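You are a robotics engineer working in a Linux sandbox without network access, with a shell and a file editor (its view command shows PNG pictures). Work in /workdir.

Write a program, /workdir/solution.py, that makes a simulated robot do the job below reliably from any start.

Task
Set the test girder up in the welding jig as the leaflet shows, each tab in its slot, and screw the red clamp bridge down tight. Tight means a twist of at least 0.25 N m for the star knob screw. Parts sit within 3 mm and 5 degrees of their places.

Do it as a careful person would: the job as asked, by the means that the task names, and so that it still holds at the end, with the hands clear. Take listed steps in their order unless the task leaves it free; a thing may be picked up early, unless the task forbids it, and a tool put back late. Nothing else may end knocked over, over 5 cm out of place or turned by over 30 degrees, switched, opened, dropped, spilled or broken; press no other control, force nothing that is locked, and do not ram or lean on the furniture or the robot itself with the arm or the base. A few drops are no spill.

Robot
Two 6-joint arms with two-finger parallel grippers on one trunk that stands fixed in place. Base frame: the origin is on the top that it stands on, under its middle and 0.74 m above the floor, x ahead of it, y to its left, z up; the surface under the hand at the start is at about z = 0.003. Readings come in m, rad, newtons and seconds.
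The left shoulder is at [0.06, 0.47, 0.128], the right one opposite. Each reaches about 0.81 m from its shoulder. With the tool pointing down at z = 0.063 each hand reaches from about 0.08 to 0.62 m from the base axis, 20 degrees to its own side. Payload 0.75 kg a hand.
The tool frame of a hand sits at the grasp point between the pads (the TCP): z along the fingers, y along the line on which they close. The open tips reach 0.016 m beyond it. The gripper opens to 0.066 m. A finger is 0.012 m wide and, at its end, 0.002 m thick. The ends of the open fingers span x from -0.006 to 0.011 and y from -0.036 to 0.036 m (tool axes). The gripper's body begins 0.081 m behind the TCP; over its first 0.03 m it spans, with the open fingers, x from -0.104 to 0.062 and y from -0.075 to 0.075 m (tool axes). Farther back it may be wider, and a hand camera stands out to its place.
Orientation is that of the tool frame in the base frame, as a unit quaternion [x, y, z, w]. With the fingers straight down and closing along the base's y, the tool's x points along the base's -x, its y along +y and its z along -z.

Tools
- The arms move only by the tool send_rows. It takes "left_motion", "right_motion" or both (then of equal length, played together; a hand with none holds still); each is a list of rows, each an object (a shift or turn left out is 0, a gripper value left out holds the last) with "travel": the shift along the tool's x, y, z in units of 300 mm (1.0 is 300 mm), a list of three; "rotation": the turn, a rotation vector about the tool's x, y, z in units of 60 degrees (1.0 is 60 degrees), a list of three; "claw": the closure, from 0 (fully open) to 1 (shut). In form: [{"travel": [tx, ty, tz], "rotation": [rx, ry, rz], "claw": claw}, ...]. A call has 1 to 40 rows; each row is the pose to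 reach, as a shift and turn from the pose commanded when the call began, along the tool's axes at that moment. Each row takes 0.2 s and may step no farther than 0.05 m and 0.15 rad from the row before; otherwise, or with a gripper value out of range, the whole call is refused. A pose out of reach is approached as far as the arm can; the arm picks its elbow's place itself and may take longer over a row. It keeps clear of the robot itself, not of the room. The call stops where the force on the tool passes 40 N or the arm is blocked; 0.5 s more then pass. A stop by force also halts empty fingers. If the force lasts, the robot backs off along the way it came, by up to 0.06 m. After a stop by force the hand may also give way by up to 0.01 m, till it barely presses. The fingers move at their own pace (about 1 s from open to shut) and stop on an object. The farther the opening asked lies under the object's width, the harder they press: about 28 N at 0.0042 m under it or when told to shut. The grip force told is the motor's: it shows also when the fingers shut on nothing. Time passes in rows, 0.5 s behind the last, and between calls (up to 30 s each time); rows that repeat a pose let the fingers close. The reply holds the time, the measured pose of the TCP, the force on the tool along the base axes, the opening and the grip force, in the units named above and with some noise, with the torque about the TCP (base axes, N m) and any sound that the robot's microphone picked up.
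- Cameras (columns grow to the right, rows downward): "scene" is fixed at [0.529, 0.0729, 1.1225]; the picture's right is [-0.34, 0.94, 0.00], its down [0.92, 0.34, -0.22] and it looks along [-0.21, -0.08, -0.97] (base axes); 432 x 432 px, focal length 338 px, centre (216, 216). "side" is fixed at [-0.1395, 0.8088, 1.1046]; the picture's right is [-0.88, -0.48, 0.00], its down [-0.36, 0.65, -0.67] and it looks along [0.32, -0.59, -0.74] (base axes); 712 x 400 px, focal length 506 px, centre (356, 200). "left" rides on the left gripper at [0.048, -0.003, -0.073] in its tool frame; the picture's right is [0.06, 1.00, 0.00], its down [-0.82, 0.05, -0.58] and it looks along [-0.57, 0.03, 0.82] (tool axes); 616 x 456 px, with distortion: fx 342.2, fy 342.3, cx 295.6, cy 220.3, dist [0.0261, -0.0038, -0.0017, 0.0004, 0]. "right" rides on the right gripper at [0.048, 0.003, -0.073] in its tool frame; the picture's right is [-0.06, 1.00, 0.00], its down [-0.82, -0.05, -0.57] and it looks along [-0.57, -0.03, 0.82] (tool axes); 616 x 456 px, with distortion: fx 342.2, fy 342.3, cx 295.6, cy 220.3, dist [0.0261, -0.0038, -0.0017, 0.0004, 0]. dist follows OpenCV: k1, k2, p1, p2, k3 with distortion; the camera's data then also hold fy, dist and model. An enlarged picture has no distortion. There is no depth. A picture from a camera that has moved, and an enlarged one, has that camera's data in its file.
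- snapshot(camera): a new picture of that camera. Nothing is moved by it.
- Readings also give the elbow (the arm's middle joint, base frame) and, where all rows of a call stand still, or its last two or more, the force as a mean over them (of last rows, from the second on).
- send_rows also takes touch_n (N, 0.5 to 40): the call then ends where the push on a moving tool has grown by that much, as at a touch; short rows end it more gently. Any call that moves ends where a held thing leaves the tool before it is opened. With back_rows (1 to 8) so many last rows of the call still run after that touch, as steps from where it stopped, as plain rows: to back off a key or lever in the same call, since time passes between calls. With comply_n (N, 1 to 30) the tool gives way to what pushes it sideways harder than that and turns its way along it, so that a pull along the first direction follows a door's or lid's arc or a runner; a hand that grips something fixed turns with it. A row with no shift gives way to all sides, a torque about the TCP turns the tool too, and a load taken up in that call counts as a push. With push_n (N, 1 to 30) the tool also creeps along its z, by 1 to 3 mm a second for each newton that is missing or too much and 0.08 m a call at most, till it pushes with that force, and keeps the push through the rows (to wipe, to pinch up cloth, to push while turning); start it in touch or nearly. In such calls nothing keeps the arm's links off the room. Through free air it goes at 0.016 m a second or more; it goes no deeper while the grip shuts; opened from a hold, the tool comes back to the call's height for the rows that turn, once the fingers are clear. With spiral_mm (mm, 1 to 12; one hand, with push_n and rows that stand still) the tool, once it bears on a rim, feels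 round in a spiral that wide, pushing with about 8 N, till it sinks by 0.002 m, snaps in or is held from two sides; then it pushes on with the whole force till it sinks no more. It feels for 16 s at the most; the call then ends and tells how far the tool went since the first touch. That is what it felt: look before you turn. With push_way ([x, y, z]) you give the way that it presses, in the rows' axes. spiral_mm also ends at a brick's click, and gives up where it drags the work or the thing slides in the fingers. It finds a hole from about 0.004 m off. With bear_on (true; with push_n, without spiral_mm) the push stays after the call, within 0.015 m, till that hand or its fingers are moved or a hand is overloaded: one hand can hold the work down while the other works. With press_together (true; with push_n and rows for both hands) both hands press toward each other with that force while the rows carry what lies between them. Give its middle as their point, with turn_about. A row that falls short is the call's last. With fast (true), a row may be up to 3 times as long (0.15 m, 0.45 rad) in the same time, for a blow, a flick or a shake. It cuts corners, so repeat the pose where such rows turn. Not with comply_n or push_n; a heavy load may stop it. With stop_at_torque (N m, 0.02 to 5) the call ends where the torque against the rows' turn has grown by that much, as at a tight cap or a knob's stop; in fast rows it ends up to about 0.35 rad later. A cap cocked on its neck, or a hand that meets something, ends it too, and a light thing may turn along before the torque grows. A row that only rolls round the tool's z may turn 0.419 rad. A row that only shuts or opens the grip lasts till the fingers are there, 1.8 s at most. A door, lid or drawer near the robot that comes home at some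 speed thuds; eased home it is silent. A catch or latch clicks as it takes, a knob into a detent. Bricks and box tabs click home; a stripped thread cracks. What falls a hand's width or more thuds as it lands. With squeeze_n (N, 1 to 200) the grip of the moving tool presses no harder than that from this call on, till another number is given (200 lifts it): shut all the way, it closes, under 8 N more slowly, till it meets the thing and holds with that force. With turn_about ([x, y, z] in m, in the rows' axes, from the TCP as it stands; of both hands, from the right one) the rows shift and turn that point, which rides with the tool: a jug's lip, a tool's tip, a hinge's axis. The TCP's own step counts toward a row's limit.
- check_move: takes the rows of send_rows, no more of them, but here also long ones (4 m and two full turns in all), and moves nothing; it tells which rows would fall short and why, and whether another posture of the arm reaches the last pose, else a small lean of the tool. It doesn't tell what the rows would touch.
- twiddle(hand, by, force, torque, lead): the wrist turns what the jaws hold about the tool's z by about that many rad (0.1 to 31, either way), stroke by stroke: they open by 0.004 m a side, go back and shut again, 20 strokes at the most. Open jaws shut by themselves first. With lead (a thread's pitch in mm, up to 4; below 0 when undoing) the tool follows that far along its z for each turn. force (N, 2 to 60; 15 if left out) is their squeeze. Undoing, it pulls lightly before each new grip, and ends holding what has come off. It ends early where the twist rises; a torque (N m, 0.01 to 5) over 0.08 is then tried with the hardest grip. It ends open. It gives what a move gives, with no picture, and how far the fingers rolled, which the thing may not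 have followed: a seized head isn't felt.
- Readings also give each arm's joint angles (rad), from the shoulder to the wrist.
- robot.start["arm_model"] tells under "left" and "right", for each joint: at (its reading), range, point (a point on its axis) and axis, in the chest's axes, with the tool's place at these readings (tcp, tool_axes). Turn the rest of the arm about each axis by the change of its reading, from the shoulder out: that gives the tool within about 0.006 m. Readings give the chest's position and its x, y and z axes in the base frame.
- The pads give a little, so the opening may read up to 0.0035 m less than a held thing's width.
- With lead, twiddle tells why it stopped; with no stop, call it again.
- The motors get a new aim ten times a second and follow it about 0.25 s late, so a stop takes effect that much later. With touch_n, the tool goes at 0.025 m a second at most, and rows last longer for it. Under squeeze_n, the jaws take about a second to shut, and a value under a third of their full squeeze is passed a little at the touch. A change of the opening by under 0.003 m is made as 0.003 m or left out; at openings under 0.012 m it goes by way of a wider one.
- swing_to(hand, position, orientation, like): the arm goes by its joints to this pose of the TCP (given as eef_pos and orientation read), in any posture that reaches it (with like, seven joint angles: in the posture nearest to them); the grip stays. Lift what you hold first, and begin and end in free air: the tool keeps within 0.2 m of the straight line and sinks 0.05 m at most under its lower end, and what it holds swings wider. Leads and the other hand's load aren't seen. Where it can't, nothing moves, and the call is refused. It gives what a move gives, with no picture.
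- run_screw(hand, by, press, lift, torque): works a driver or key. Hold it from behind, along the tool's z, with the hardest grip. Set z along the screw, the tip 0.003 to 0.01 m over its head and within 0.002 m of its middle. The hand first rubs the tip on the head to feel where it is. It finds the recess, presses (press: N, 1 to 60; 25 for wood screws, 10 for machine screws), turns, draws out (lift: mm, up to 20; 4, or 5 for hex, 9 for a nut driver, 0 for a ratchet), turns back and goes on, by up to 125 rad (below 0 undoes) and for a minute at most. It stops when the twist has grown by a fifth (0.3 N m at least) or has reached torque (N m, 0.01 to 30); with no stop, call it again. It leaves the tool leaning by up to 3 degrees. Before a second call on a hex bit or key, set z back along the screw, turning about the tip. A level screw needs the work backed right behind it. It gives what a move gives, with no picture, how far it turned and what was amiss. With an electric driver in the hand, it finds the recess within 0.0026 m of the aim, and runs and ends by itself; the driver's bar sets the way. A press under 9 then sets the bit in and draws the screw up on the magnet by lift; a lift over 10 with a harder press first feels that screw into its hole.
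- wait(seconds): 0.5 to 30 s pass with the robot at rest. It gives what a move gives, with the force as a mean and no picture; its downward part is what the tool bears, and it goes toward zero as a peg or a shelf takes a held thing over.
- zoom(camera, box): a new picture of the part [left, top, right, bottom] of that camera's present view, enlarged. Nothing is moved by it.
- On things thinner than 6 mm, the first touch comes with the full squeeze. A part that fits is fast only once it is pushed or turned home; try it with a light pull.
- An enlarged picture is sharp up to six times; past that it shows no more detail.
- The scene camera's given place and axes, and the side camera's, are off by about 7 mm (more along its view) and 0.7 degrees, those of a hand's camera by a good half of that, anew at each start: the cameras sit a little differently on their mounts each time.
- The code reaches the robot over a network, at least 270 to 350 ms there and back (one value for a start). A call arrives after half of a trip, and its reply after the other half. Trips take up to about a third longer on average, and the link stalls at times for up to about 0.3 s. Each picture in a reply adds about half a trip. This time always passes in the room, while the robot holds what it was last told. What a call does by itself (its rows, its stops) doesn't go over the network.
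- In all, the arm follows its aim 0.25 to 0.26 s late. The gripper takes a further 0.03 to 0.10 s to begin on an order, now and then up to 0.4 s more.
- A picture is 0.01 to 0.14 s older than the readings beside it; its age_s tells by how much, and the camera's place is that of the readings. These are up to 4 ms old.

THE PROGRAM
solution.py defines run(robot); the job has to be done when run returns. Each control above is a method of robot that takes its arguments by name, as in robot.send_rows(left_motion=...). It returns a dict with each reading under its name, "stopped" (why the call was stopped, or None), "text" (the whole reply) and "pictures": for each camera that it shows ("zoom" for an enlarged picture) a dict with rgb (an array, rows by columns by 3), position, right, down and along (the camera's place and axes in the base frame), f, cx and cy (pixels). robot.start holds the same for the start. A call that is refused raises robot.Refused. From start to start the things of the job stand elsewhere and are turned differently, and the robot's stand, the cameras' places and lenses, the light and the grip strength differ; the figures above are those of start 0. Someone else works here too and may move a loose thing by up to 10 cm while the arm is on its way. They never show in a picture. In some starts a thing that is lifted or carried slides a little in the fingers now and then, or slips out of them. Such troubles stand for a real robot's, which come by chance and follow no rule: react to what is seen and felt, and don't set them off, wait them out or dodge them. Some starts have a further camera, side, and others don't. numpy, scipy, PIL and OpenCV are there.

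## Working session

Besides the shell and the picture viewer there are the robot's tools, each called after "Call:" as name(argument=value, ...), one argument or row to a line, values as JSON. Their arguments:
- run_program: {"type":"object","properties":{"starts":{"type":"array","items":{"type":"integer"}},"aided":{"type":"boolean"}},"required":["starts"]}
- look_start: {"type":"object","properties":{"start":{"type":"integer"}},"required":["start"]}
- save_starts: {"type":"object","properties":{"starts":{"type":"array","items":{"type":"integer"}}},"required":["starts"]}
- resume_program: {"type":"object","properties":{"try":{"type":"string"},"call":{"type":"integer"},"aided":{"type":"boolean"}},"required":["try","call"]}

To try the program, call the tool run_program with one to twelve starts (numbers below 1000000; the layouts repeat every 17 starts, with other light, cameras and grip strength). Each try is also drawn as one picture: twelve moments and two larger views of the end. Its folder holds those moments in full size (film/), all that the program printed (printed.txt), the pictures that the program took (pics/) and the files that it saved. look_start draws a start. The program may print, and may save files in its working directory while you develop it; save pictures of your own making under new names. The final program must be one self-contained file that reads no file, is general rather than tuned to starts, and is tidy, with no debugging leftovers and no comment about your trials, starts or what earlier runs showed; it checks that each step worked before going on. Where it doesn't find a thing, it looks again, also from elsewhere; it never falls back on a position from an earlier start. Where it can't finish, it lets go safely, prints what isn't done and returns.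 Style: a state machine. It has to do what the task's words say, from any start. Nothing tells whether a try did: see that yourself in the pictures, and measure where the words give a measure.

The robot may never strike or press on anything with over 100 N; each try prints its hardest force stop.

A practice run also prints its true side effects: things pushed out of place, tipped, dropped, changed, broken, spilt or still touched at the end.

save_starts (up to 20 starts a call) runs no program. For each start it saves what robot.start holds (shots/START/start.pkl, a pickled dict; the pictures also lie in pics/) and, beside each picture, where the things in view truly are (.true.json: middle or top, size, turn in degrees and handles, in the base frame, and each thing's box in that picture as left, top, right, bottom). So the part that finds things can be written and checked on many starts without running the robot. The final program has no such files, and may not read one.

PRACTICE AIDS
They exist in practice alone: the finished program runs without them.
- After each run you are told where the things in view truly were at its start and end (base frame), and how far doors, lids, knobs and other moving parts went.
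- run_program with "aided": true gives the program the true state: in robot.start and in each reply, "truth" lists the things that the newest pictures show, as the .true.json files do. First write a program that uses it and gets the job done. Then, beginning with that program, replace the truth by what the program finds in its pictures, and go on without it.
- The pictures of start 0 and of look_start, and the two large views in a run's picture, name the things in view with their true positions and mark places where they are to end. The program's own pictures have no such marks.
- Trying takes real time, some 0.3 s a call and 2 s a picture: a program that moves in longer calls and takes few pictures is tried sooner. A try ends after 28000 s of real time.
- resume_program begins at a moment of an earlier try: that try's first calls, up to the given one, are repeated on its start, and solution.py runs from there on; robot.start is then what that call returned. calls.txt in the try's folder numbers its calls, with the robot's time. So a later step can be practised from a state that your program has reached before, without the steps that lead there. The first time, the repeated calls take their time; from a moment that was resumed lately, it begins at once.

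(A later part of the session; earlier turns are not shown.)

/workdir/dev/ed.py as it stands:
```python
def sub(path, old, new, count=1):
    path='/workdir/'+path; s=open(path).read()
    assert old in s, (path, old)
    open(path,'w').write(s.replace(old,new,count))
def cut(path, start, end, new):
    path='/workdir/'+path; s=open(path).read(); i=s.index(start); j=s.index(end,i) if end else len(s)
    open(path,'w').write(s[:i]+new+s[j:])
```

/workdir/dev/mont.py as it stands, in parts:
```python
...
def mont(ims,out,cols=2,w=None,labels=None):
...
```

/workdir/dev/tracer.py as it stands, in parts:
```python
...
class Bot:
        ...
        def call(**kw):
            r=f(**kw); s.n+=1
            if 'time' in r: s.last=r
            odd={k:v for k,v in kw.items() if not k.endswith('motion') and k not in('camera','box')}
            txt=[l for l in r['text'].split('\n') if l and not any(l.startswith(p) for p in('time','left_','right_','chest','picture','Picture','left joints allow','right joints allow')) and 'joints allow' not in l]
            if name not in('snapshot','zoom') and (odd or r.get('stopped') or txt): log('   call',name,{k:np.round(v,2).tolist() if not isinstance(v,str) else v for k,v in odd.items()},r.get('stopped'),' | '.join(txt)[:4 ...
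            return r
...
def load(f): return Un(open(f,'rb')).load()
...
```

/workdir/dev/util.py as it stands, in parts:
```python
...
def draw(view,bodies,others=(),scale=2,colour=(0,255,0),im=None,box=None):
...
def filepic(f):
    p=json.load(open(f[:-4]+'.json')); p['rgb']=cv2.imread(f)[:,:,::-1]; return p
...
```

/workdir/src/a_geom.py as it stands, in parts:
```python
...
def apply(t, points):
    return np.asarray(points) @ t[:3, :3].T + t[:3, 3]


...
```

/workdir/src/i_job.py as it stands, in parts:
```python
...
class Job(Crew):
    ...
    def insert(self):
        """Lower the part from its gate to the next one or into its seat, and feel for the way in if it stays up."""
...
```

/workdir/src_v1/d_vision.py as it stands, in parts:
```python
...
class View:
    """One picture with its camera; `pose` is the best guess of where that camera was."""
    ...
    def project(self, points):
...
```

Call:
run_program(
  starts=[36,39,41,47],
)

```text
start 36: the program ran to its end; ended at 1800 s after 852 calls; force stops 0; side effects: none; picture: runs/015_start36/film.png
truly, at the start (base frame, m): dark bottom flange middle [0.226, 0.385, 0.023], turned -90.0 degrees; bright top flange middle [0.318, 0.384, 0.023], turned -93.0 degrees; long web plate middle [0.385, 0.385, 0.04], turned -90.0 degrees; narrow stiffener middle [0.452, 0.497, 0.037], turned -90.0 degrees; narrow stiffener middle [0.452, 0.452, 0.037], turned -90.0 degrees; narrow stiffener middle [0.452, 0.407, 0.037], turned -90.0 degrees; narrow stiffener middle [0.452, 0.362, 0.037], turned -90.0 degrees; girder end plate middle [0.452, 0.317, 0.037], turned -90.0 degrees; girder end plate middle [0.452, 0.272, 0.037], turned -90.0 degrees; yellow stop disc middle [0.434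, 0.054, 0.017], turned 115.0 degrees; yellow stop disc middle [0.057, -0.154, 0.017], turned -110.0 degrees; yellow stop disc middle [0.538, -0.239, 0.017], turned -77.0 degrees; yellow stop disc middle [0.095, -0.043, 0.017], turned -69.0 degrees; yellow stop disc middle [0.451, -0.038, 0.017], turned -2.0 degrees; yellow stop disc middle [0.316, -0.439, 0.017], turned -130.0 degrees; brass earth stud middle [0.452, -0.199, 0.058], turned -90.0 degrees
truly, at the end (base frame, m): dark bottom flange middle [0.277, 0.049, 0.033], turned -90.0 degrees; bright top flange middle [0.318, 0.384, 0.023], turned -93.0 degrees; long web plate middle [0.272, 0.05, 0.066], turned -90.0 degrees; narrow stiffener middle [0.393, 0.378, 0.034], turned -176.0 degrees; narrow stiffener middle [0.385, 0.307, 0.042], turned -180.0 degrees; narrow stiffener middle [0.452, 0.407, 0.037], turned -90.0 degrees; narrow stiffener middle [0.452, 0.362, 0.037], turned -90.0 degrees; girder end plate middle [0.452, 0.317, 0.037], turned -90.0 degrees; girder end plate middle [0.452, 0.272, 0.037], turned -90.0 degrees; yellow stop disc middle [0.328, 0.125, 0.027], turned 116.0 degrees; yellow stop disc middle [0.228, 0.125, 0.027], turned -169.0 degrees; yellow stop disc middle [0.228, -0.025, 0.027], turned -62.0 degrees; yellow stop disc middle [0.278, 0.175, 0.027], turned -100.0 degrees; yellow stop disc middle [0.278, -0.075, 0.027], turned 42.0 degrees; yellow stop disc middle [0.328, -0.025, 0.027], turned -86.0 degrees; brass earth stud middle [0.328, -0.075, 0.042], turned -80.0 degrees
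Trouble: the brass stud is not where it should be in the fingers
Trouble: the brass stud is not where it should be in the fingers
Trouble: the brass stud is not where it should be in the fingers
Trouble: the brass stud is not where it should be in the fingers
Trouble: the web is not where it should be in the fingers
Trouble: the stiffener is not where it should be in the fingers
Trouble: the stiffener is not where it should be in the fingers
Trouble: the stiffener does not go into its seat
Trouble: the stiffener does not go into its seat
calls 852 real 2127 s cpu 86 s seated 9

start 39: the program ran to its end; ended at 270 s after 112 calls; force stops 0; side effects: none; picture: runs/015_start39/film.png
truly, at the start (base frame, m): dark bottom flange middle [0.226, 0.385, 0.023], turned -90.0 degrees; bright top flange middle [0.32, 0.385, 0.023], turned -90.0 degrees; long web plate middle [0.385, 0.385, 0.04], turned -90.0 degrees; narrow stiffener middle [0.452, 0.497, 0.037], turned -90.0 degrees; narrow stiffener middle [0.452, 0.452, 0.037], turned -90.0 degrees; narrow stiffener middle [0.452, 0.407, 0.037], turned -90.0 degrees; narrow stiffener middle [0.452, 0.362, 0.037], turned -90.0 degrees; girder end plate middle [0.452, 0.317, 0.037], turned -90.0 degrees; girder end plate middle [0.452, 0.272, 0.037], turned -90.0 degrees; yellow stop disc middle [0.641, -0.192, 0.017], turned 68.0 degrees; yellow stop disc middle [0.471, 0.069, 0.017], turned 2.0 degrees; yellow stop disc middle [0.464, -0.097, 0.017], turned 97.0 degrees; yellow stop disc middle [0.34, -0.465, 0.017], turned -14.0 degrees; yellow stop disc middle [0.113, -0.267, 0.017], turned -76.0 degrees; yellow stop disc middle [0.234, -0.342, 0.017], turned -66.0 degrees; brass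 earth stud middle [0.452, -0.199, 0.058], turned -90.0 degrees
truly, at the end (base frame, m): dark bottom flange middle [0.226, 0.385, 0.023], turned -90.0 degrees; bright top flange middle [0.32, 0.385, 0.023], turned -90.0 degrees; long web plate middle [0.385, 0.385, 0.04], turned -90.0 degrees; narrow stiffener middle [0.452, 0.497, 0.037], turned -90.0 degrees; narrow stiffener middle [0.452, 0.452, 0.037], turned -90.0 degrees; narrow stiffener middle [0.452, 0.407, 0.037], turned -90.0 degrees; narrow stiffener middle [0.452, 0.362, 0.037], turned -90.0 degrees; girder end plate middle [0.452, 0.317, 0.037], turned -90.0 degrees; girder end plate middle [0.452, 0.272, 0.037], turned -90.0 degrees; yellow stop disc middle [0.641, -0.192, 0.017], turned 68.0 degrees; yellow stop disc middle [0.468, 0.193, 0.017], turned -78.0 degrees; yellow stop disc middle [0.464, -0.097, 0.017], turned 97.0 degrees; yellow stop disc middle [0.328, -0.025, 0.027], turned 46.0 degrees; yellow stop disc middle [0.113, -0.267, 0.017], turned -76.0 degrees; yellow stop disc middle [0.234, -0.342, 0.017], turned -66.0 degrees; brass earth stud middle [0.452, -0.199, 0.058], turned -90.0 degrees
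Trouble: the left arm stopped: stopped in row 8 (left hand): the held thing left the tool; the commanded pose is now the measured one
d_vision.py", line 371, in credit
    colours = view.colours(view.project(filling[view.sees(filling, others)]))
  File "/workdir/src/d_vision.py", line 67, in colours
    out = cv2.remap(self.smooth, *grid, cv2.INTER_LINEAR, borderMode=cv2.BORDER_REPLICATE)
cv2.error: OpenCV(4.12.0) /io/opencv/modules/imgproc/src/imgwarp.cpp:1703: error: (-215:Assertion failed) !_map1.empty() in function 'remap'


calls 112 real 296 s cpu 31 s seated 1

start 41: the program ran to its end; ended at 1182 s after 564 calls; force stops 0; side effects: none; picture: runs/015_start41/film.png
truly, at the start (base frame, m): dark bottom flange middle [0.226, 0.385, 0.023], turned -90.0 degrees; bright top flange middle [0.316, 0.385, 0.023], turned -90.0 degrees; long web plate middle [0.385, 0.385, 0.04], turned -90.0 degrees; narrow stiffener middle [0.452, 0.497, 0.037], turned -90.0 degrees; narrow stiffener middle [0.452, 0.452, 0.037], turned -90.0 degrees; narrow stiffener middle [0.452, 0.407, 0.037], turned -90.0 degrees; narrow stiffener middle [0.452, 0.362, 0.037], turned -90.0 degrees; girder end plate middle [0.452, 0.317, 0.037], turned -90.0 degrees; girder end plate middle [0.452, 0.272, 0.037], turned -90.0 degrees; yellow stop disc middle [0.092, -0.21, 0.017], turned 105.0 degrees; yellow stop disc middle [0.628, -0.272, 0.017], turned 99.0 degrees; yellow stop disc middle [0.39, -0.083, 0.017], turned -135.0 degrees; yellow stop disc middle [0.558, -0.293, 0.017], turned 29.0 degrees; yellow stop disc middle [0.419, -0.007, 0.017], turned 177.0 degrees; yellow stop disc middle [0.224, -0.467, 0.017], turned -23.0 degrees; brass earth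 stud middle [0.452, -0.199, 0.058], turned -90.0 degrees
truly, at the end (base frame, m): dark bottom flange middle [0.278, 0.049, 0.033], turned -90.0 degrees; bright top flange middle [0.316, 0.385, 0.023], turned -90.0 degrees; long web plate middle [0.283, 0.049, 0.066], turned -90.0 degrees; narrow stiffener middle [0.298, 0.077, 0.064], turned 90.0 degrees; narrow stiffener middle [0.298, 0.021, 0.064], turned 90.0 degrees; narrow stiffener middle [0.263, 0.077, 0.063], turned 90.0 degrees; narrow stiffener middle [0.385, 0.309, 0.042], turned 179.0 degrees; girder end plate middle [0.452, 0.317, 0.037], turned -90.0 degrees; girder end plate middle [0.452, 0.272, 0.037], turned -90.0 degrees; yellow stop disc middle [0.278, 0.175, 0.027], turned 32.0 degrees; yellow stop disc middle [0.228, 0.125, 0.027], turned -160.0 degrees; yellow stop disc middle [0.228, -0.025, 0.027], turned -165.0 degrees; yellow stop disc middle [0.328, -0.025, 0.027], turned 72.0 degrees; yellow stop disc middle [0.328, 0.125, 0.027], turned 177.0 degrees; yellow stop disc middle [0.278, -0.075, 0.027], turned -9.0 degrees; brass earth stud middle [0.328, -0.075, 0.042], turned -76.0 degrees
Trouble: the left arm stopped: stopped in row 7 (left hand): the held thing left the tool; the commanded pose is now the measured one
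Trouble: the stiffener is not where it should be in the fingers
Trouble: the stiffener is not where it should be in the fingers
calls 564 real 1335 s cpu 70 s seated 10

start 47: the program ran to its end; ended at 1369 s after 673 calls; force stops 1, the hardest at 40 N; side effects: none; picture: runs/015_start47/film.png
truly, at the start (base frame, m): dark bottom flange middle [0.225, 0.384, 0.023], turned -87.0 degrees; bright top flange middle [0.316, 0.385, 0.023], turned -90.0 degrees; long web plate middle [0.385, 0.385, 0.04], turned -90.0 degrees; narrow stiffener middle [0.452, 0.497, 0.037], turned -90.0 degrees; narrow stiffener middle [0.452, 0.452, 0.037], turned -90.0 degrees; narrow stiffener middle [0.452, 0.407, 0.037], turned -90.0 degrees; narrow stiffener middle [0.452, 0.362, 0.037], turned -90.0 degrees; girder end plate middle [0.452, 0.317, 0.037], turned -90.0 degrees; girder end plate middle [0.452, 0.272, 0.037], turned -90.0 degrees; yellow stop disc middle [0.405, 0.076, 0.017], turned -131.0 degrees; yellow stop disc middle [0.589, -0.281, 0.017], turned -79.0 degrees; yellow stop disc middle [0.427, -0.13, 0.017], turned -58.0 degrees; yellow stop disc middle [0.124, -0.133, 0.017], turned -158.0 degrees; yellow stop disc middle [0.135, -0.242, 0.017], turned -160.0 degrees; yellow stop disc middle [0.263, -0.48, 0.017], turned -151.0 degrees; brass earth stud middle [0.452, -0.199, 0.058], turned -90.0 degrees
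truly, at the end (base frame, m): dark bottom flange middle [0.277, 0.049, 0.033], turned -90.0 degrees; bright top flange middle [0.316, 0.385, 0.023], turned -90.0 degrees; long web plate middle [0.271, 0.049, 0.066], turned -90.0 degrees; narrow stiffener middle [0.385, 0.309, 0.042], turned 180.0 degrees; narrow stiffener middle [0.452, 0.407, 0.037], turned -89.0 degrees; narrow stiffener middle [0.385, 0.385, 0.042], turned -180.0 degrees; narrow stiffener middle [0.452, 0.362, 0.037], turned -90.0 degrees; girder end plate middle [0.452, 0.317, 0.037], turned -90.0 degrees; girder end plate middle [0.452, 0.272, 0.037], turned -90.0 degrees; yellow stop disc middle [0.328, 0.125, 0.027], turned -124.0 degrees; yellow stop disc middle [0.228, -0.025, 0.027], turned 11.0 degrees; yellow stop disc middle [0.278, -0.075, 0.027], turned -57.0 degrees; yellow stop disc middle [0.278, 0.175, 0.027], turned 147.0 degrees; yellow stop disc middle [0.228, 0.125, 0.027], turned -145.0 degrees; yellow stop disc middle [0.328, -0.025, 0.027], turned -89.0 degrees; brass earth stud middle [0.328, -0.075, 0.042], turned -74.0 degrees
Trouble: the stiffener does not go into its seat
Trouble: the stiffener is not where it should be in the fingers
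Trouble: the stiffener is not where it should be in the fingers
calls 673 real 1669 s cpu 70 s seated 9
```

```bash
cd /workdir; grep -n "VERIFY\|TROUBLE" runs/015_start47/log.txt | cut -c1-150; n=$(grep -n "== inspect.* web" runs/015_start47/log.txt | head -1 | cut -d: -f1); tail -n +$n runs/015_start47/log.txt | grep -v anchor | head -75 | cut -c1-170
```

```text
108:  83   224   VERIFY stop disc seated [0.2 0.2 0. ] [0. 0. 0.]°
171: 119   312   VERIFY stop disc seated [-0.1  0.4  0. ] [0. 0. 0.]°
230: 150   372   VERIFY stop disc seated [ 0.4 -0.3  0. ] [0. 0. 0.]°
290: 183   445   VERIFY stop disc seated [0.2 0.5 0. ] [0. 0. 0.]°
359: 219   534   VERIFY stop disc seated [0.4 0.4 0. ] [0. 0. 0.]°
440: 252   604   VERIFY stop disc seated [-0.2  0.2  0. ] [0. 0. 0.]°
522: 286   656   VERIFY brass stud seated [0.5 0.6 0. ] [0. 0. 0.]°
702: 363   846   VERIFY bottom flange seated [-0.3 -0.8  0. ] [ 0.   0.  -0.7]°
806: 402   932   VERIFY web seated [ 0.1 -1.1  0. ] [ 0.   0.  -0.7]°
1063: 505  1289 !! TROUBLE the stiffener does not go into its seat
1174: 553  1407   VERIFY stiffener not seated [2.9 0.6 0.8] [ 1.1 -1.  -0.1]°
1264: 588  1482 !! TROUBLE the stiffener is not where it should be in the fingers
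1314: 609  1521   VERIFY stiffener not seated [0.8 0.4 2.7] [ 0.1 -0.1  0.3]°
1407: 646  1612 !! TROUBLE the stiffener is not where it should be in the fingers
1470: 673  1669   VERIFY stiffener not seated [ 0.1  0.5 -3.9] [-1.1  0.1  0.6]°
 363   846 == inspect left web [365. 381.  42.] -> jig [0. 0. 6.] lean 0/0 cost 0.3
 364   849    call send_rows {} None stops so far: 1, the hardest at 40 N
 364   849    follow left 1 miss [-0.5  1.1 -3.5] [-1.1  0.4  0.1]° at [357. 428. 189.] w65.7 F [10. -2.  1.]
 365   850    track left top flange OK s0.82 a75 st1.6 [-0.1 -0.2 -3. ] [-1.3  1.   0. ]° at [295.8 380.4  18.2]
 365   851    track left end plate OK s0.70 a29 st1.8 [ 0.6  1.  -3.3] [-0.7 -0.3 -0.1]° at [434.3 270.4  37.3]
 365   851    track left end plate OK s0.63 a29 st1.6 [ 0.5  1.2 -3. ] [-0.5  0.  -0.1]° at [433.4 315.6  38. ]
 365   851    track left stiffener OK s0.56 a15 st1.2 [ 0.2  1.6 -1.7] [-0.4  0.2 -1. ]° at [432.5 361.   39.1]
 365   851    track left stiffener OK s0.48 a7 st0.9 [-0.   1.6 -0.7] [-0.3  0.  -0.8]° at [431.5 406.   40.5]
 365   851    track left stiffener OK s0.52 a11 st1.1 [-1.   1.2 -1. ] [-0.3  1.5 -0.6]° at [429.8 450.6  40.6]
 365   851    track left stiffener FAIL s0.00 a0 st0.0 [0. 0. 0.] [0. 0. 0.]° at [430.  494.4  41.9]
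 365   851    track left web OK s0.55 a61 st1.9 [ 2.7  0.3 -0.3] [-1.9 -4.1 -0.1]° at [367.6 381.7  41.3]
 365   851 == grasp left web [368. 382.  41.] -> jig [0. 0. 6.] lean 4/0 cost 0.3
 366   852    call send_rows {} None stops so far: 1, the hardest at 40 N
 366   852    follow left 1 miss [-1.  -2.5 -1.2] [-0.8  0.8  0.1]° at [361. 376. 115.] w65.7 F [ 2. -0.  4.]
 367   853    call send_rows {} None stops so far: 1, the hardest at 40 N
 367   853    claw left 23.0 -> 23.2 moved [-0.9 -0.9 -2. ] [-0.1 -0.1 -0.5]°
 368   855    track left web OK s0.57 a49 st0.6 [ 0.  -0.4 -0.5] [ 0.3 -0.7 -0. ]° at [367.6 381.2  40.8]
 369   857    call send_rows {} None stops so far: 1, the hardest at 40 N
 369   857    follow left 2 miss [-1.3 -2.6  0.1] [-0.4  0.2 -0.2]° at [362. 376.  94.] w23.2 F [ 1. -1.  5.]
 370   859    call send_rows {} None stops so far: 1, the hardest at 40 N
 370   859    follow left 2 miss [-0.6 -1.5  1. ] [ 0.1 -0.2 -0.2]° at [363. 377.  94.] w23.2 F [2. 1. 4.]
 371   860    call send_rows {} None stops so far: 1, the hardest at 40 N
 371   860    follow left 1 miss [ 0.2 -1.7  0.3] [ 0.1 -0.1 -0.3]° at [366. 376.  69.] w23.2 F [ 2. -1.  5.]
 372   862    call send_rows {} None stops so far: 1, the hardest at 40 N
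 372   862    claw left 0.0 -> 5.3 moved [-0.2  0.  -0.6] [-0.4  0.3 -0. ]°
 373   865    call send_rows {} None stops so far: 1, the hardest at 40 N
 373   865    follow left 2 miss [-3.   1.1 -5.8] [0.1 0.9 0.1]° at [362. 377.  92.] w4.7 F [  0.  -1. -12.]
 374   867    call send_rows {} None stops so far: 1, the hardest at 40 N
 374   867    follow left 1 miss [-0.2 -0.2  0.4] [ 0.1  0.2 -0.2]° at [365. 376.  99.] w4.7 F [  1.   1. -12.]
 374   867 == carry 
 375   868    track left web OK s0.77 a69 st1.2 [ 0.1  0.1 -3.2] [1.7 0.3 0.3]° at [366.7 380.2  67.6]
 375   868   HOLD [ 0.2 -0.2  3.3] [ 0.1  1.7 -0.2]°
 376   873    call send_rows {} None stops so far: 1, the hardest at 40 N
 376   873    follow left 3 miss [-0.1 -1.3  3.4] [ 0.2 -1.1  0.1]° at [265.  40. 132.] w4.7 F [-5.  9. -3.]
 377   876    call send_rows {} None stops so far: 1, the hardest at 40 N
 377   876    follow right 1 miss [-4.9 -2.2 16.8] [ 1.7 -1.1  0.2]° at [ 226. -172.  207.] w66.0 F [7. 6. 2.]
 378   877    track left web OK s0.63 a52 st0.5 [ 0.2  0.  -1.2] [-0.5 -0.1 -0. ]° at [265.7  41.8  98.4]
 379   879    track right web OK s0.51 a77 st2.3 [-0.1  1.9  2. ] [ 0.7 -0.   0.2]° at [265.6  43.7 100.4]
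 379   879    guide bottom flange s0.73 a168 off seat [-0.3 -0.9 -0. ] [-0.   0.  -0.7]°
 379   879   GAUGE toes [ 2.7 -0.1 34.4] turn [-0.5 -1.5  0.7] hold [ 0.1  1.1 -0.1] [-0.5 -0.2 -0. ]°
 379   879 == line_up 
 380   881    call send_rows {} None stops so far: 1, the hardest at 40 N
 380   881    follow left 2 miss [ 1.   1.8 -1.2] [ 0.5 -0.5  0.2]° at [264.  41. 106.] w4.7 F [ 2. -2.  0.]
 381   885    call send_rows {} None stops so far: 1, the hardest at 40 N
 381   885    follow left 2 miss [ 0.5  0.9 -2.3] [ 0.  -0.   0.2]° at [264.  40. 105.] w4.7 F [ 2. -5.  0.]
 382   888    call send_rows {} None stops so far: 1, the hardest at 40 N
 382   888    follow left 2 miss [ 0.6 -0.1 -0.1] [ 0.  -0.   0.2]° at [264.  39. 107.] w4.7 F [ 2. -2.  0.]
 383   890    track left web OK s0.55 a45 st1.1 [-0.6  1.  -1.6] [-1.   0.2 -0.1]° at [264.   43.8  73.9]
 384   891    track right web OK s0.54 a83 st2.2 [-0.   0.8  1.8] [1.2 0.1 0.1]° at [263.9  44.6  75.7]
 384   891    guide bottom flange s0.70 a146 off seat [-0.3 -0.9 -0. ] [-0.   0.  -0.7]°
 384   891   GAUGE toes [0.  1.2 9.7] turn [0.1 0.1 0.1] hold [ 1.3 -0.7  0.2] [0.2 0.1 0. ]°
 385   894    call send_rows {} None stops so far: 1, the hardest at 40 N
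 385   894    follow left 2 miss [ 0.7  0.1 -0.1] [-0.   0.1  0.1]° at [265.  38. 108.] w4.7 F [ 2. -2.  1.]
 386   898    call send_rows {} None stops so far: 1, the hardest at 40 N
 386   898    follow left 2 miss [-0.5  0.5 -1.9] [ 0.2  0.1 -0. ]° at [263.  38. 106.] w4.7 F [ 2. -3. -0.]
 387   901    call send_rows {} None stops so far: 1, the hardest at 40 N
 387   901    follow left 2 miss [ 1.  -0.   0.1] [ 0.1 -0.2  0.1]° at [265.  38. 108.] w4.7 F [ 3. -2.  2.]
 388   902    track left web OK s0.55 a46 st0.4 [-0.   0.1 -1. ] [-1.1  0.2 -0.1]° at [264.9  43.2  74.7]
 389   904    track right web OK s0.51 a80 st2.1 [0.  0.5 1.5] [1.1 0.  0.1]° at [264.9  43.7  76.2]
 389   904    guide bottom flange s0.70 a145 off seat [-0.3 -1.  -0. ] [-0.   0.  -0.6]°
 389   904   GAUGE toes [ 1.3  0.4 10.2] turn [ 0.1 -0.3  0.1] hold [ 0.2  0.1 -0.1] [-0.1  0.  -0. ]°
 390   907    call send_rows {} None stops so far: 1, the hardest at 40 N
 390   907    follow left 2 miss [-0.4  0.7 -1. ] [ 0.2  0.1 -0. ]° at [264.  38. 107.] w4.7 F [ 3. -4.  0.]
 391   910    call send_rows {} None stops so far: 1, the hardest at 40 N
 391   910    follow left 2 miss [ 0.7 -1.6  0.7] [-0.2 -0.4 -0.1]° at [264.  36. 108.] w4.7 F [ 3. -2.  0.]
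 392   912    call send_rows {} None stops so far: 1, the hardest at 40 N
 392   913    follow left 2 miss [-0.1  0.4 -1.3] [ 0.1  0.1 -0. ]° at [264.  38. 106.] w4.7 F [ 3. -4.  0.]
 393   914    track left web OK s0.53 a48 st0.3 [ 0.1  0.6 -0.2] [-0.6 -0.  -0.1]° at [263.7  44.   74.1]
 394   916    track right web OK s0.53 a82 st1.5 [-0.1  0.1  0.5] [0.7 0.2 0.1]° at [263.6  44.   74.6]
 394   916    guide bottom flange s0.70 a142 off seat [-0.3 -1.  -0. ] [-0.   0.  -0.6]°
 394   916   GAUGE toes [-0.3  0.7  8.6] turn [ 0.1  0.2 -0. ] hold [ 0.3 -0.1  0.1] [ 0.  0. -0.]°
 394   916 == insert 
 395   920    call send_rows {} None stops so far: 1, the hardest at 40 N
 395   920    follow left 1 miss [0.3 0.9 2.6] [ 0.2 -0.2 -0. ]° at [264.  38.  97.] w4.7 F [ 2. -2.  4.]
 396   921    track left web OK s0.54 a45 st0.7 [-0.1  1.3 -0.3] [-1.4  0.4 -0.2]° at [264.1  45.1  65.1]
```

View /workdir/runs/015_start41/film.png

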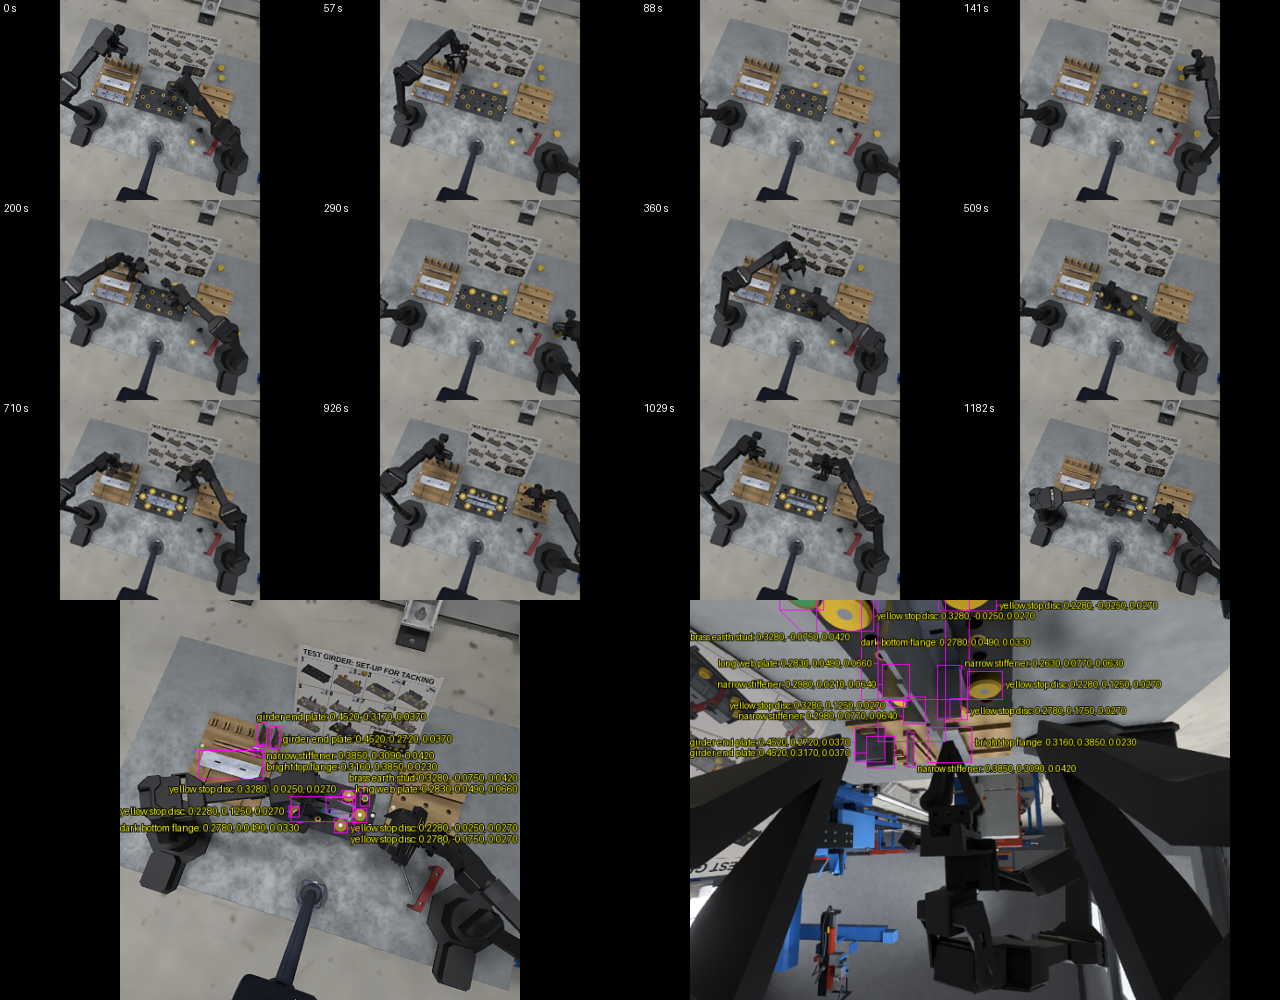

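```bash
cd /workdir; ls runs/015_start47/pics | wc -l; ls runs/015_start47/pics | sed -n '200,206p'; sed -n '395,404p' runs/015_start47/calls.txt | cut -c1-150; cat > dev/lg.sh <<'EOF'
#!/bin/bash
# lg.sh run from to [exclude-regex]
awk -v a=$2 -v b=$3 '$1>=a && $1<=b' /workdir/runs/$1/log.txt | grep -v "None stops so far\|${4:-anchor}" | sed -E 's/^ *([0-9]+) +[0-9]+ +/\1 /; s/  +/ /g; s/\[ /[/g' | cut -c1-${W:-150}
EOF
chmod +x dev/lg.sh; dev/lg.sh 015_start47 396 470 'anchor\|follow'
```

```text
558
270_right.png
271_zoom.json
271_zoom.png
275_right.json
275_right.png
277_zoom.json
277_zoom.png
395 803.0 s send_rows
396 803.3 s snapshot
397 803.9 s zoom
398 805.5 s send_rows
399 806.9 s send_rows
400 809.3 s send_rows
401 809.7 s snapshot
402 810.3 s zoom
403 814.9 s send_rows
404 816.9 s send_rows
396 track left web OK s0.54 a45 st0.7 [-0.1 1.3 -0.3] [-1.4 0.4 -0.2]° at [264.1 45.1 65.1]
397 track right web OK s0.49 a64 st1.5 [0.2 -1.8 0.6] [1. -0.1 0.2]° at [264.3 43.3 65.7]
397 guide bottom flange s0.66 a144 off seat [-0.3 -0.9 -0. ] [0. 0. -0.6]°
397 GAUGE toes [0.4 -0.3 -0.3] turn [-0.2 -0. -0. ] hold [-1.5 -0.2 -0. ] [0.2 -0.5 0. ]°
397 == release 
399 claw left 23.0 -> 22.7 moved [0.7 0.5 0.3] [0.2 -0.3 0. ]°
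400 == verify 
401 track left web OK s0.63 a66 st0.7 [-0.2 -0.8 -0.8] [-1.2 0. -0.1]° at [264.1 42.5 64.9]
402 track right web OK s0.45 a81 st2.0 [0.1 0.8 1.2] [1.3 -0.1 0.1]° at [264.2 43.3 66.1]
402 VERIFY web seated [0.1 -1.1 0. ] [0. 0. -0.7]°
402 == choose 
402 == inspect left stiffener [430. 494. 42.] -> jig [16. 28. 6.] lean 0/0 cost 0.2
404 claw left 66.0 -> 66.0 moved [-0.1 -0.1 0.2] [-0.1 0. 0. ]°
405 track left stiffener OK s0.53 a14 st0.5 [0. 0.1 -0.6] [1. 0.3 -0.5]° at [429.8 450.7 39.9]
405 track left stiffener OK s0.59 a16 st1.0 [-1.5 0.3 -0.9] [-1. 2.1 -0.3]° at [428.5 494.7 41. ]
405 == grasp left stiffener [428. 495. 41.] -> jig [16. 28. 6.] lean 2/0 cost 0.2
407 claw left 23.0 -> 22.7 moved [0.9 -0.1 -0.6] [-0. -0.1 -0. ]°
408 track left stiffener OK s0.61 a23 st0.7 [1. -0.2 -0.7] [0.4 -0.4 0.1]° at [429.5 494.6 40.4]
412 claw left 0.0 -> 4.0 moved [-1. 0.8 -3. ] [0.3 0.6 -0.1]°
414 == carry 
415 track left stiffener OK s0.54 a21 st1.0 [2.1 -0. 2.4] [-0. -1.1 -0.2]° at [431.2 495.2 70.2]
415 HOLD [-3. 0.2 -2.9] [-0.1 -1.2 0.2]°
418 track left stiffener OK s0.43 a11 st1.2 [-0.7 -0.2 -3.2] [0.2 -0.1 0.3]° at [286.7 72.3 165. ]
419 track right stiffener OK s0.54 a16 st1.1 [-0.2 0.2 0.2] [0. 0.1 1.1]° at [286.5 72.5 165.2]
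419 GAUGE toes [8.2 -0.2 99.7] turn [-0. -1.4 2. ] hold [0.4 -0.4 2.8] [-0.2 -0.2 -1.3]°
419 == line_up 
422 track left stiffener OK s0.61 a12 st1.3 [-1.1 0. 0.4] [-1. 1.2 -1.3]° at [282.8 72.3 79. ]
423 track right stiffener OK s0.54 a34 st1.3 [0.9 0.1 -0.5] [-0. -1.6 0.2]° at [283.8 72.3 78.5]
423 GAUGE toes [5. -1.2 13. ] turn [-1.4 -0.7 -0.9] hold [-0.3 -0.5 0.4] [1. -0.5 1.3]°
423 == line_up 
426 track left stiffener OK s0.47 a5 st0.2 [0.4 -0. 0.2] [-0.1 -0.5 -0.2]° at [279.6 71.4 74.1]
427 track right stiffener OK s0.46 a27 st1.1 [-1.1 0.1 0.3] [-0.3 1.5 1. ]° at [278.6 71.5 74.4]
427 guide bottom flange s0.68 a142 off seat [-0.3 -1. -0. ] [0. 0. -0.6]°
427 GAUGE toes [-1.1 -0. 8.9] turn [-0.1 0.9 0.9] hold [1.1 0. -0.1] [0.3 0.9 -0.7]°
431 track left stiffener OK s0.54 a6 st1.4 [0.7 -0.2 3.9] [0. 0.7 -0.2]° at [279.2 71.5 78. ]
432 track right stiffener FAIL s0.38 a22 st1.0 [-0.7 0.1 0.9] [-0.1 -0.1 0.7]° at [279.2 71.5 78. ]
432 guide bottom flange s0.66 a138 off seat [-0.4 -1.1 -0.1] [0. 0. -0.6]°
432 GAUGE toes [-0.2 0.3 12.5] turn [0.3 0.5 -0.3] hold [-0.3 -0. -3.8] [-0.1 0.6 0.2]°
432 == insert 
434 call send_rows {'push_n': 8, 'push_way': [0.01, -0.01, 1.0], 'spiral_mm': 2.5} stopped in row 3 (left hand): it sank and bears again, or is held f
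435 track left stiffener OK s0.48 a9 st1.2 [2.2 0.2 0.5] [1.3 -1.8 -0.5]° at [282.2 70.2 69.6]
436 track right stiffener OK s0.41 a21 st2.1 [-3.4 0. 2.2] [0.3 3.9 0.1]° at [278.8 70.2 71.8]
436 guide bottom flange s0.61 a109 off seat [-0.4 -1. -0.1] [0. -0. -0.6]°
436 GAUGE toes [-1.1 -0.1 6.4] turn [1.8 1.2 -0.8] hold [2.1 1.1 -2.4] [-1.6 2.1 0.5]°
438 track left stiffener OK s0.46 a10 st1.2 [0.3 -0.1 -1.9] [-1.4 0.7 -0.1]° at [278.8 71. 73.1]
439 track right stiffener OK s0.42 a20 st0.7 [-0.4 0.2 0.7] [0.3 -0.4 0.2]° at [278.5 71.1 73.8]
439 guide bottom flange s0.59 a107 off seat [-0.4 -1. -0.1] [0. -0. -0.6]°
439 GAUGE toes [-1.3 0.5 8.3] turn [1.3 1.1 -0.8] hold [0.2 -0.7 1.2] [1.1 0.2 0. ]°
439 == line_up 
443 track left stiffener OK s0.59 a6 st0.8 [-0.7 0. -2.2] [0.1 -0.1 -0. ]° at [279.4 71.2 73.5]
444 track right stiffener OK s0.43 a26 st2.1 [0.8 -0.4 -1.7] [-1.4 -0.2 1.1]° at [280.2 70.8 71.8]
444 guide bottom flange s0.62 a110 off seat [-0.3 -1.1 -0.1] [0. -0. -0.6]°
444 GAUGE toes [1.4 -1.3 6.3] turn [-1. -0.5 0.9] hold [-0.2 -0.9 4.6] [1.2 -0.4 -1.1]°
447 track left stiffener OK s0.60 a8 st0.9 [-0.4 0.3 0.2] [1.1 1. -0.5]° at [279.3 71.7 75.9]
448 track right stiffener OK s0.45 a27 st2.4 [0.3 -0.1 0.4] [-0.1 -1.8 -0.1]° at [279.6 71.6 76.3]
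448 guide bottom flange s0.64 a131 off seat [-0.2 -1.1 -0.1] [0. -0. -0.8]°
448 GAUGE toes [0.8 1.2 10.8] turn [1.4 -0.9 -0.5] hold [-0.4 0.8 -0.2] [-1.2 -0.9 0.7]°
452 track left stiffener OK s0.60 a10 st1.1 [1.7 -0.2 2.5] [-0.6 -3. -0.3]° at [280. 69.7 77.3]
453 track right stiffener OK s0.42 a17 st2.1 [-2.1 -0. 0.9] [0. 3.4 -0. ]° at [277.9 69.7 78.2]
453 guide bottom flange s0.65 a134 off seat [-0.2 -1.2 -0.1] [0. -0. -0.8]°
453 GAUGE toes [-2. -1.9 12.7] turn [-0.7 0.7 -0.2] hold [0.6 -0.5 -3.1] [0.6 0.4 0.4]°
453 == insert 
455 call send_rows {'push_n': 8, 'push_way': [0.03, -0.0, 1.0], 'spiral_mm': 2.5} None the left tool went since the first touch: [0.0001, 0.0003, -0.0
456 track left stiffener OK s0.42 a5 st1.2 [2.3 -0.1 0.9] [-0.5 -3.4 1.2]° at [282.1 70.2 69. ]
457 track right stiffener FAIL s0.31 a16 st2.0 [-2.9 -0.1 1.2] [-0.3 4.4 0.2]° at [282.1 70.2 69. ]
457 guide bottom flange s0.60 a103 off seat [-0.1 -1.2 -0.1] [0. -0. -0.8]°
457 GAUGE toes [5.2 -1.6 3.6] turn [-1. -4.4 -0.5] hold [-4.1 -0.4 -0.8] [0.3 -3.5 -1.2]°
461 track left stiffener OK s0.58 a8 st1.5 [-1. 0.5 -3.4] [0.3 3.1 -0.2]° at [282.6 71.9 70.7]
462 track right stiffener OK s0.47 a28 st0.9 [-0.9 -0. 0.5] [-0.1 1.3 -0.1]° at [281.7 71.9 71.2]
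462 guide bottom flange s0.65 a121 off seat [-0.1 -1.1 -0.1] [0. -0. -0.8]°
462 GAUGE toes [2.1 0.5 5.7] turn [-0.2 0.1 -0.4] hold [4.2 0.9 2.9] [-0.4 4.3 0.4]°
462 == line_up 
466 track left stiffener OK s0.59 a13 st0.6 [0.2 -0.1 0.5] [0.5 -0.4 -0.1]° at [281.1 71.9 71.8]
467 track right stiffener OK s0.50 a29 st1.6 [-0.4 0.3 -0.4] [0.4 1.4 0.2]° at [280.7 72.2 71.4]
467 guide bottom flange s0.64 a120 off seat [-0. -1.1 -0.1] [0. -0. -0.8]°
467 GAUGE toes [0.6 1.7 5.9] turn [1.4 0.9 0.3] hold [0.7 0.4 0.1] [-0.8 0.8 -0.1]°
```

```bash
cd /workdir; cat > dev/show.py <<'EOF'
"""show.py run out cols size item...   item = call[:raw]; draws the last fit of that call, cropped round the part"""
import sys,glob,os; sys.path[:0]=['/workdir/dev']
import tracer; from tracer import *
from util import draw,mont,filepic
def view_of(run,f):
    d=load(f); v=d['view']; n=int(os.path.basename(f)[:4])
    fs=glob.glob(f'/workdir/runs/{run}/pics/{n:03d}_*.png')
    p=filepic(fs[0]); w=View(p); v.rgb,v.smooth=w.rgb,w.smooth
    return d,v
def crop(run,item,size,half=None):
    n,*opt=item.split(':'); tag=[o for o in opt if o not in('raw','all','full')]
    fs=sorted(glob.glob(f'/workdir/runs/{run}/fit/{int(n):04d}_{tag[0] if tag else "track"}*.pkl'),key=os.path.getmtime) or glob.glob(f'/workdir/runs/{run}/fit/{int(n):04d}_*.pkl')
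    d,v=view_of(run,fs[-1]); B=d['bodies']; sc=3
    v.rgb0=v.rgb; g=np.clip(v.rgb/255,0,1)**0.65*255; v.rgb=g
    if 'raw' in opt or not B: im=cv2.resize(g[:,:,::-1].astype(np.uint8),None,fx=sc,fy=sc,interpolation=cv2.INTER_CUBIC)
    elif 'all' in opt: im=draw(v,[b for b in B+d['others'] if len(b.shape.samples)],[],sc)
    else: im=draw(v,B,d['others'],sc)
    if B and 'full' not in opt:
        px=v.project(apply(B[0].pose,B[0].shape.hull))*sc; px=np.clip(px,0,(im.shape[1],im.shape[0])); c=(px.min(0)+px.max(0))/2; h=min(np.ptp(px,axis=0).max()*0.62+20,im.shape[0]/2)
        c=np.clip(c,h,(im.shape[1]-h,im.shape[0]-h)); im=im[int(c[1]-h):int(c[1]+h),int(c[0]-h):int(c[0]+h)]
    return cv2.resize(im,(size,size*im.shape[0]//im.shape[1]),interpolation=cv2.INTER_AREA)
if __name__=='__main__':
    run,cols,size=sys.argv[1],int(sys.argv[2]),int(sys.argv[3]); items=sys.argv[4:]
    mont([crop(run,i,size) for i in items],'/tmp/s.png',cols,None,items)
EOF
python dev/show.py 015_start47 3 480 396 397 401 402 423 427 431 432 457
```

```text
Traceback (most recent call last):
  File "/workdir/dev/show.py", line 24, in <module>
    mont([crop(run,i,size) for i in items],'/tmp/s.png',cols,None,items)
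          ~~~~^^^^^^^^^^^^
  File "/workdir/dev/show.py", line 13, in crop
    d,v=view_of(run,fs[-1]); B=d['bodies']; sc=3
        ~~~~~~~^^^^^^^^^^^^
  File "/workdir/dev/show.py", line 8, in view_of
    p=filepic(fs[0]); w=View(p); v.rgb,v.smooth=w.rgb,w.smooth
              ~~^^^
IndexError: list index out of range
```

View /tmp/s.png

```text
The path /tmp/s.png does not exist. Please provide a valid path.
```

```bash
cd /workdir; ls runs/015_start47/pics | grep png | tr '\n' ' ' | cut -c1-1500; echo; ls runs/015_start47/fit | sed -n '300,310p'; grep -c "snapshot\|zoom" runs/015_start47/calls.txt; du -sh runs; df -h /workdir | tail -1
```

```text
000_left.png 000_right.png 000_scene.png 000_side.png 004_scene.png 005_zoom.png 006_zoom.png 007_zoom.png 008_zoom.png 009_zoom.png 010_zoom.png 011_zoom.png 012_zoom.png 015_left.png 017_left.png 019_left.png 022_left.png 025_left.png 028_left.png 031_left.png 034_left.png 037_left.png 041_right.png 043_right.png 046_right.png 049_right.png 052_right.png 054_right.png 058_right.png 061_right.png 063_right.png 067_left.png 071_left.png 079_left.png 083_left.png 084_zoom.png 087_left.png 088_zoom.png 093_left.png 094_zoom.png 097_left.png 098_zoom.png 102_left.png 103_zoom.png 106_right.png 109_right.png 116_right.png 122_right.png 123_zoom.png 128_right.png 129_zoom.png 133_right.png 135_zoom.png 138_right.png 139_zoom.png 144_right.png 145_zoom.png 148_right.png 151_right.png 158_right.png 160_right.png 161_zoom.png 166_right.png 167_zoom.png 169_right.png 170_zoom.png 172_right.png 173_zoom.png 178_right.png 179_zoom.png 182_right.png 185_right.png 193_right.png 197_right.png 198_zoom.png 202_right.png 203_zoom.png 205_right.png 206_zoom.png 208_right.png 209_zoom.png 214_right.png 215_zoom.png 218_right.png 221_right.png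 228_right.png 233_right.png 234_zoom.png 238_right.png 239_zoom.png 243_right.png 244_zoom.png 248_right.png 249_zoom.png 253_right.png 254_zoom.png 257_right.png 260_right.png 266_right.png 270_right.png 271_zoom.png 275_right.png 277_zoom.png 280_right.png 281_zoom.png 283_right.png 284_zoom.png 288_right.png 289_zoom.png 292_right.png 296_right.png 302

0394_track_web.pkl
0396_anchor.pkl
0396_track_web.pkl
0397_anchor.pkl
0397_track_web.pkl
0401_anchor.pkl
0401_track_web.pkl
0402_anchor.pkl
0402_track_web.pkl
0405_anchor.pkl
0405_track_stiffener.pkl
275
1000M	runs
/dev/vda        252G  2.6G   79G   4% /
```

```bash
cd /workdir; python - <<'EOF'
import sys; sys.path.insert(0,'dev')
from ed import *
sub('dev/show.py',"""    fs=glob.glob(f'/workdir/runs/{run}/pics/{n:03d}_*.png')
    p=filepic(fs[0]);""","""    p=filepic(picfile(run,n));""")
sub('dev/show.py',"def view_of","""def picfile(run,n):
    calls=[int(l.split()[0]) for l in open(f'/workdir/runs/{run}/calls.txt') if l.split()[-1] in('snapshot','zoom')]
    fs=sorted([f for f in glob.glob(f'/workdir/runs/{run}/pics/*.png') if not os.path.basename(f).startswith('000')],key=lambda f:int(os.path.basename(f).split('_')[0]))
    return fs[calls.index(n)-len(calls)]
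def view_of""")
EOF
python dev/show.py 015_start47 3 480 396 397 401 402 423 427 431 432 457
```

```text
(no output)
```

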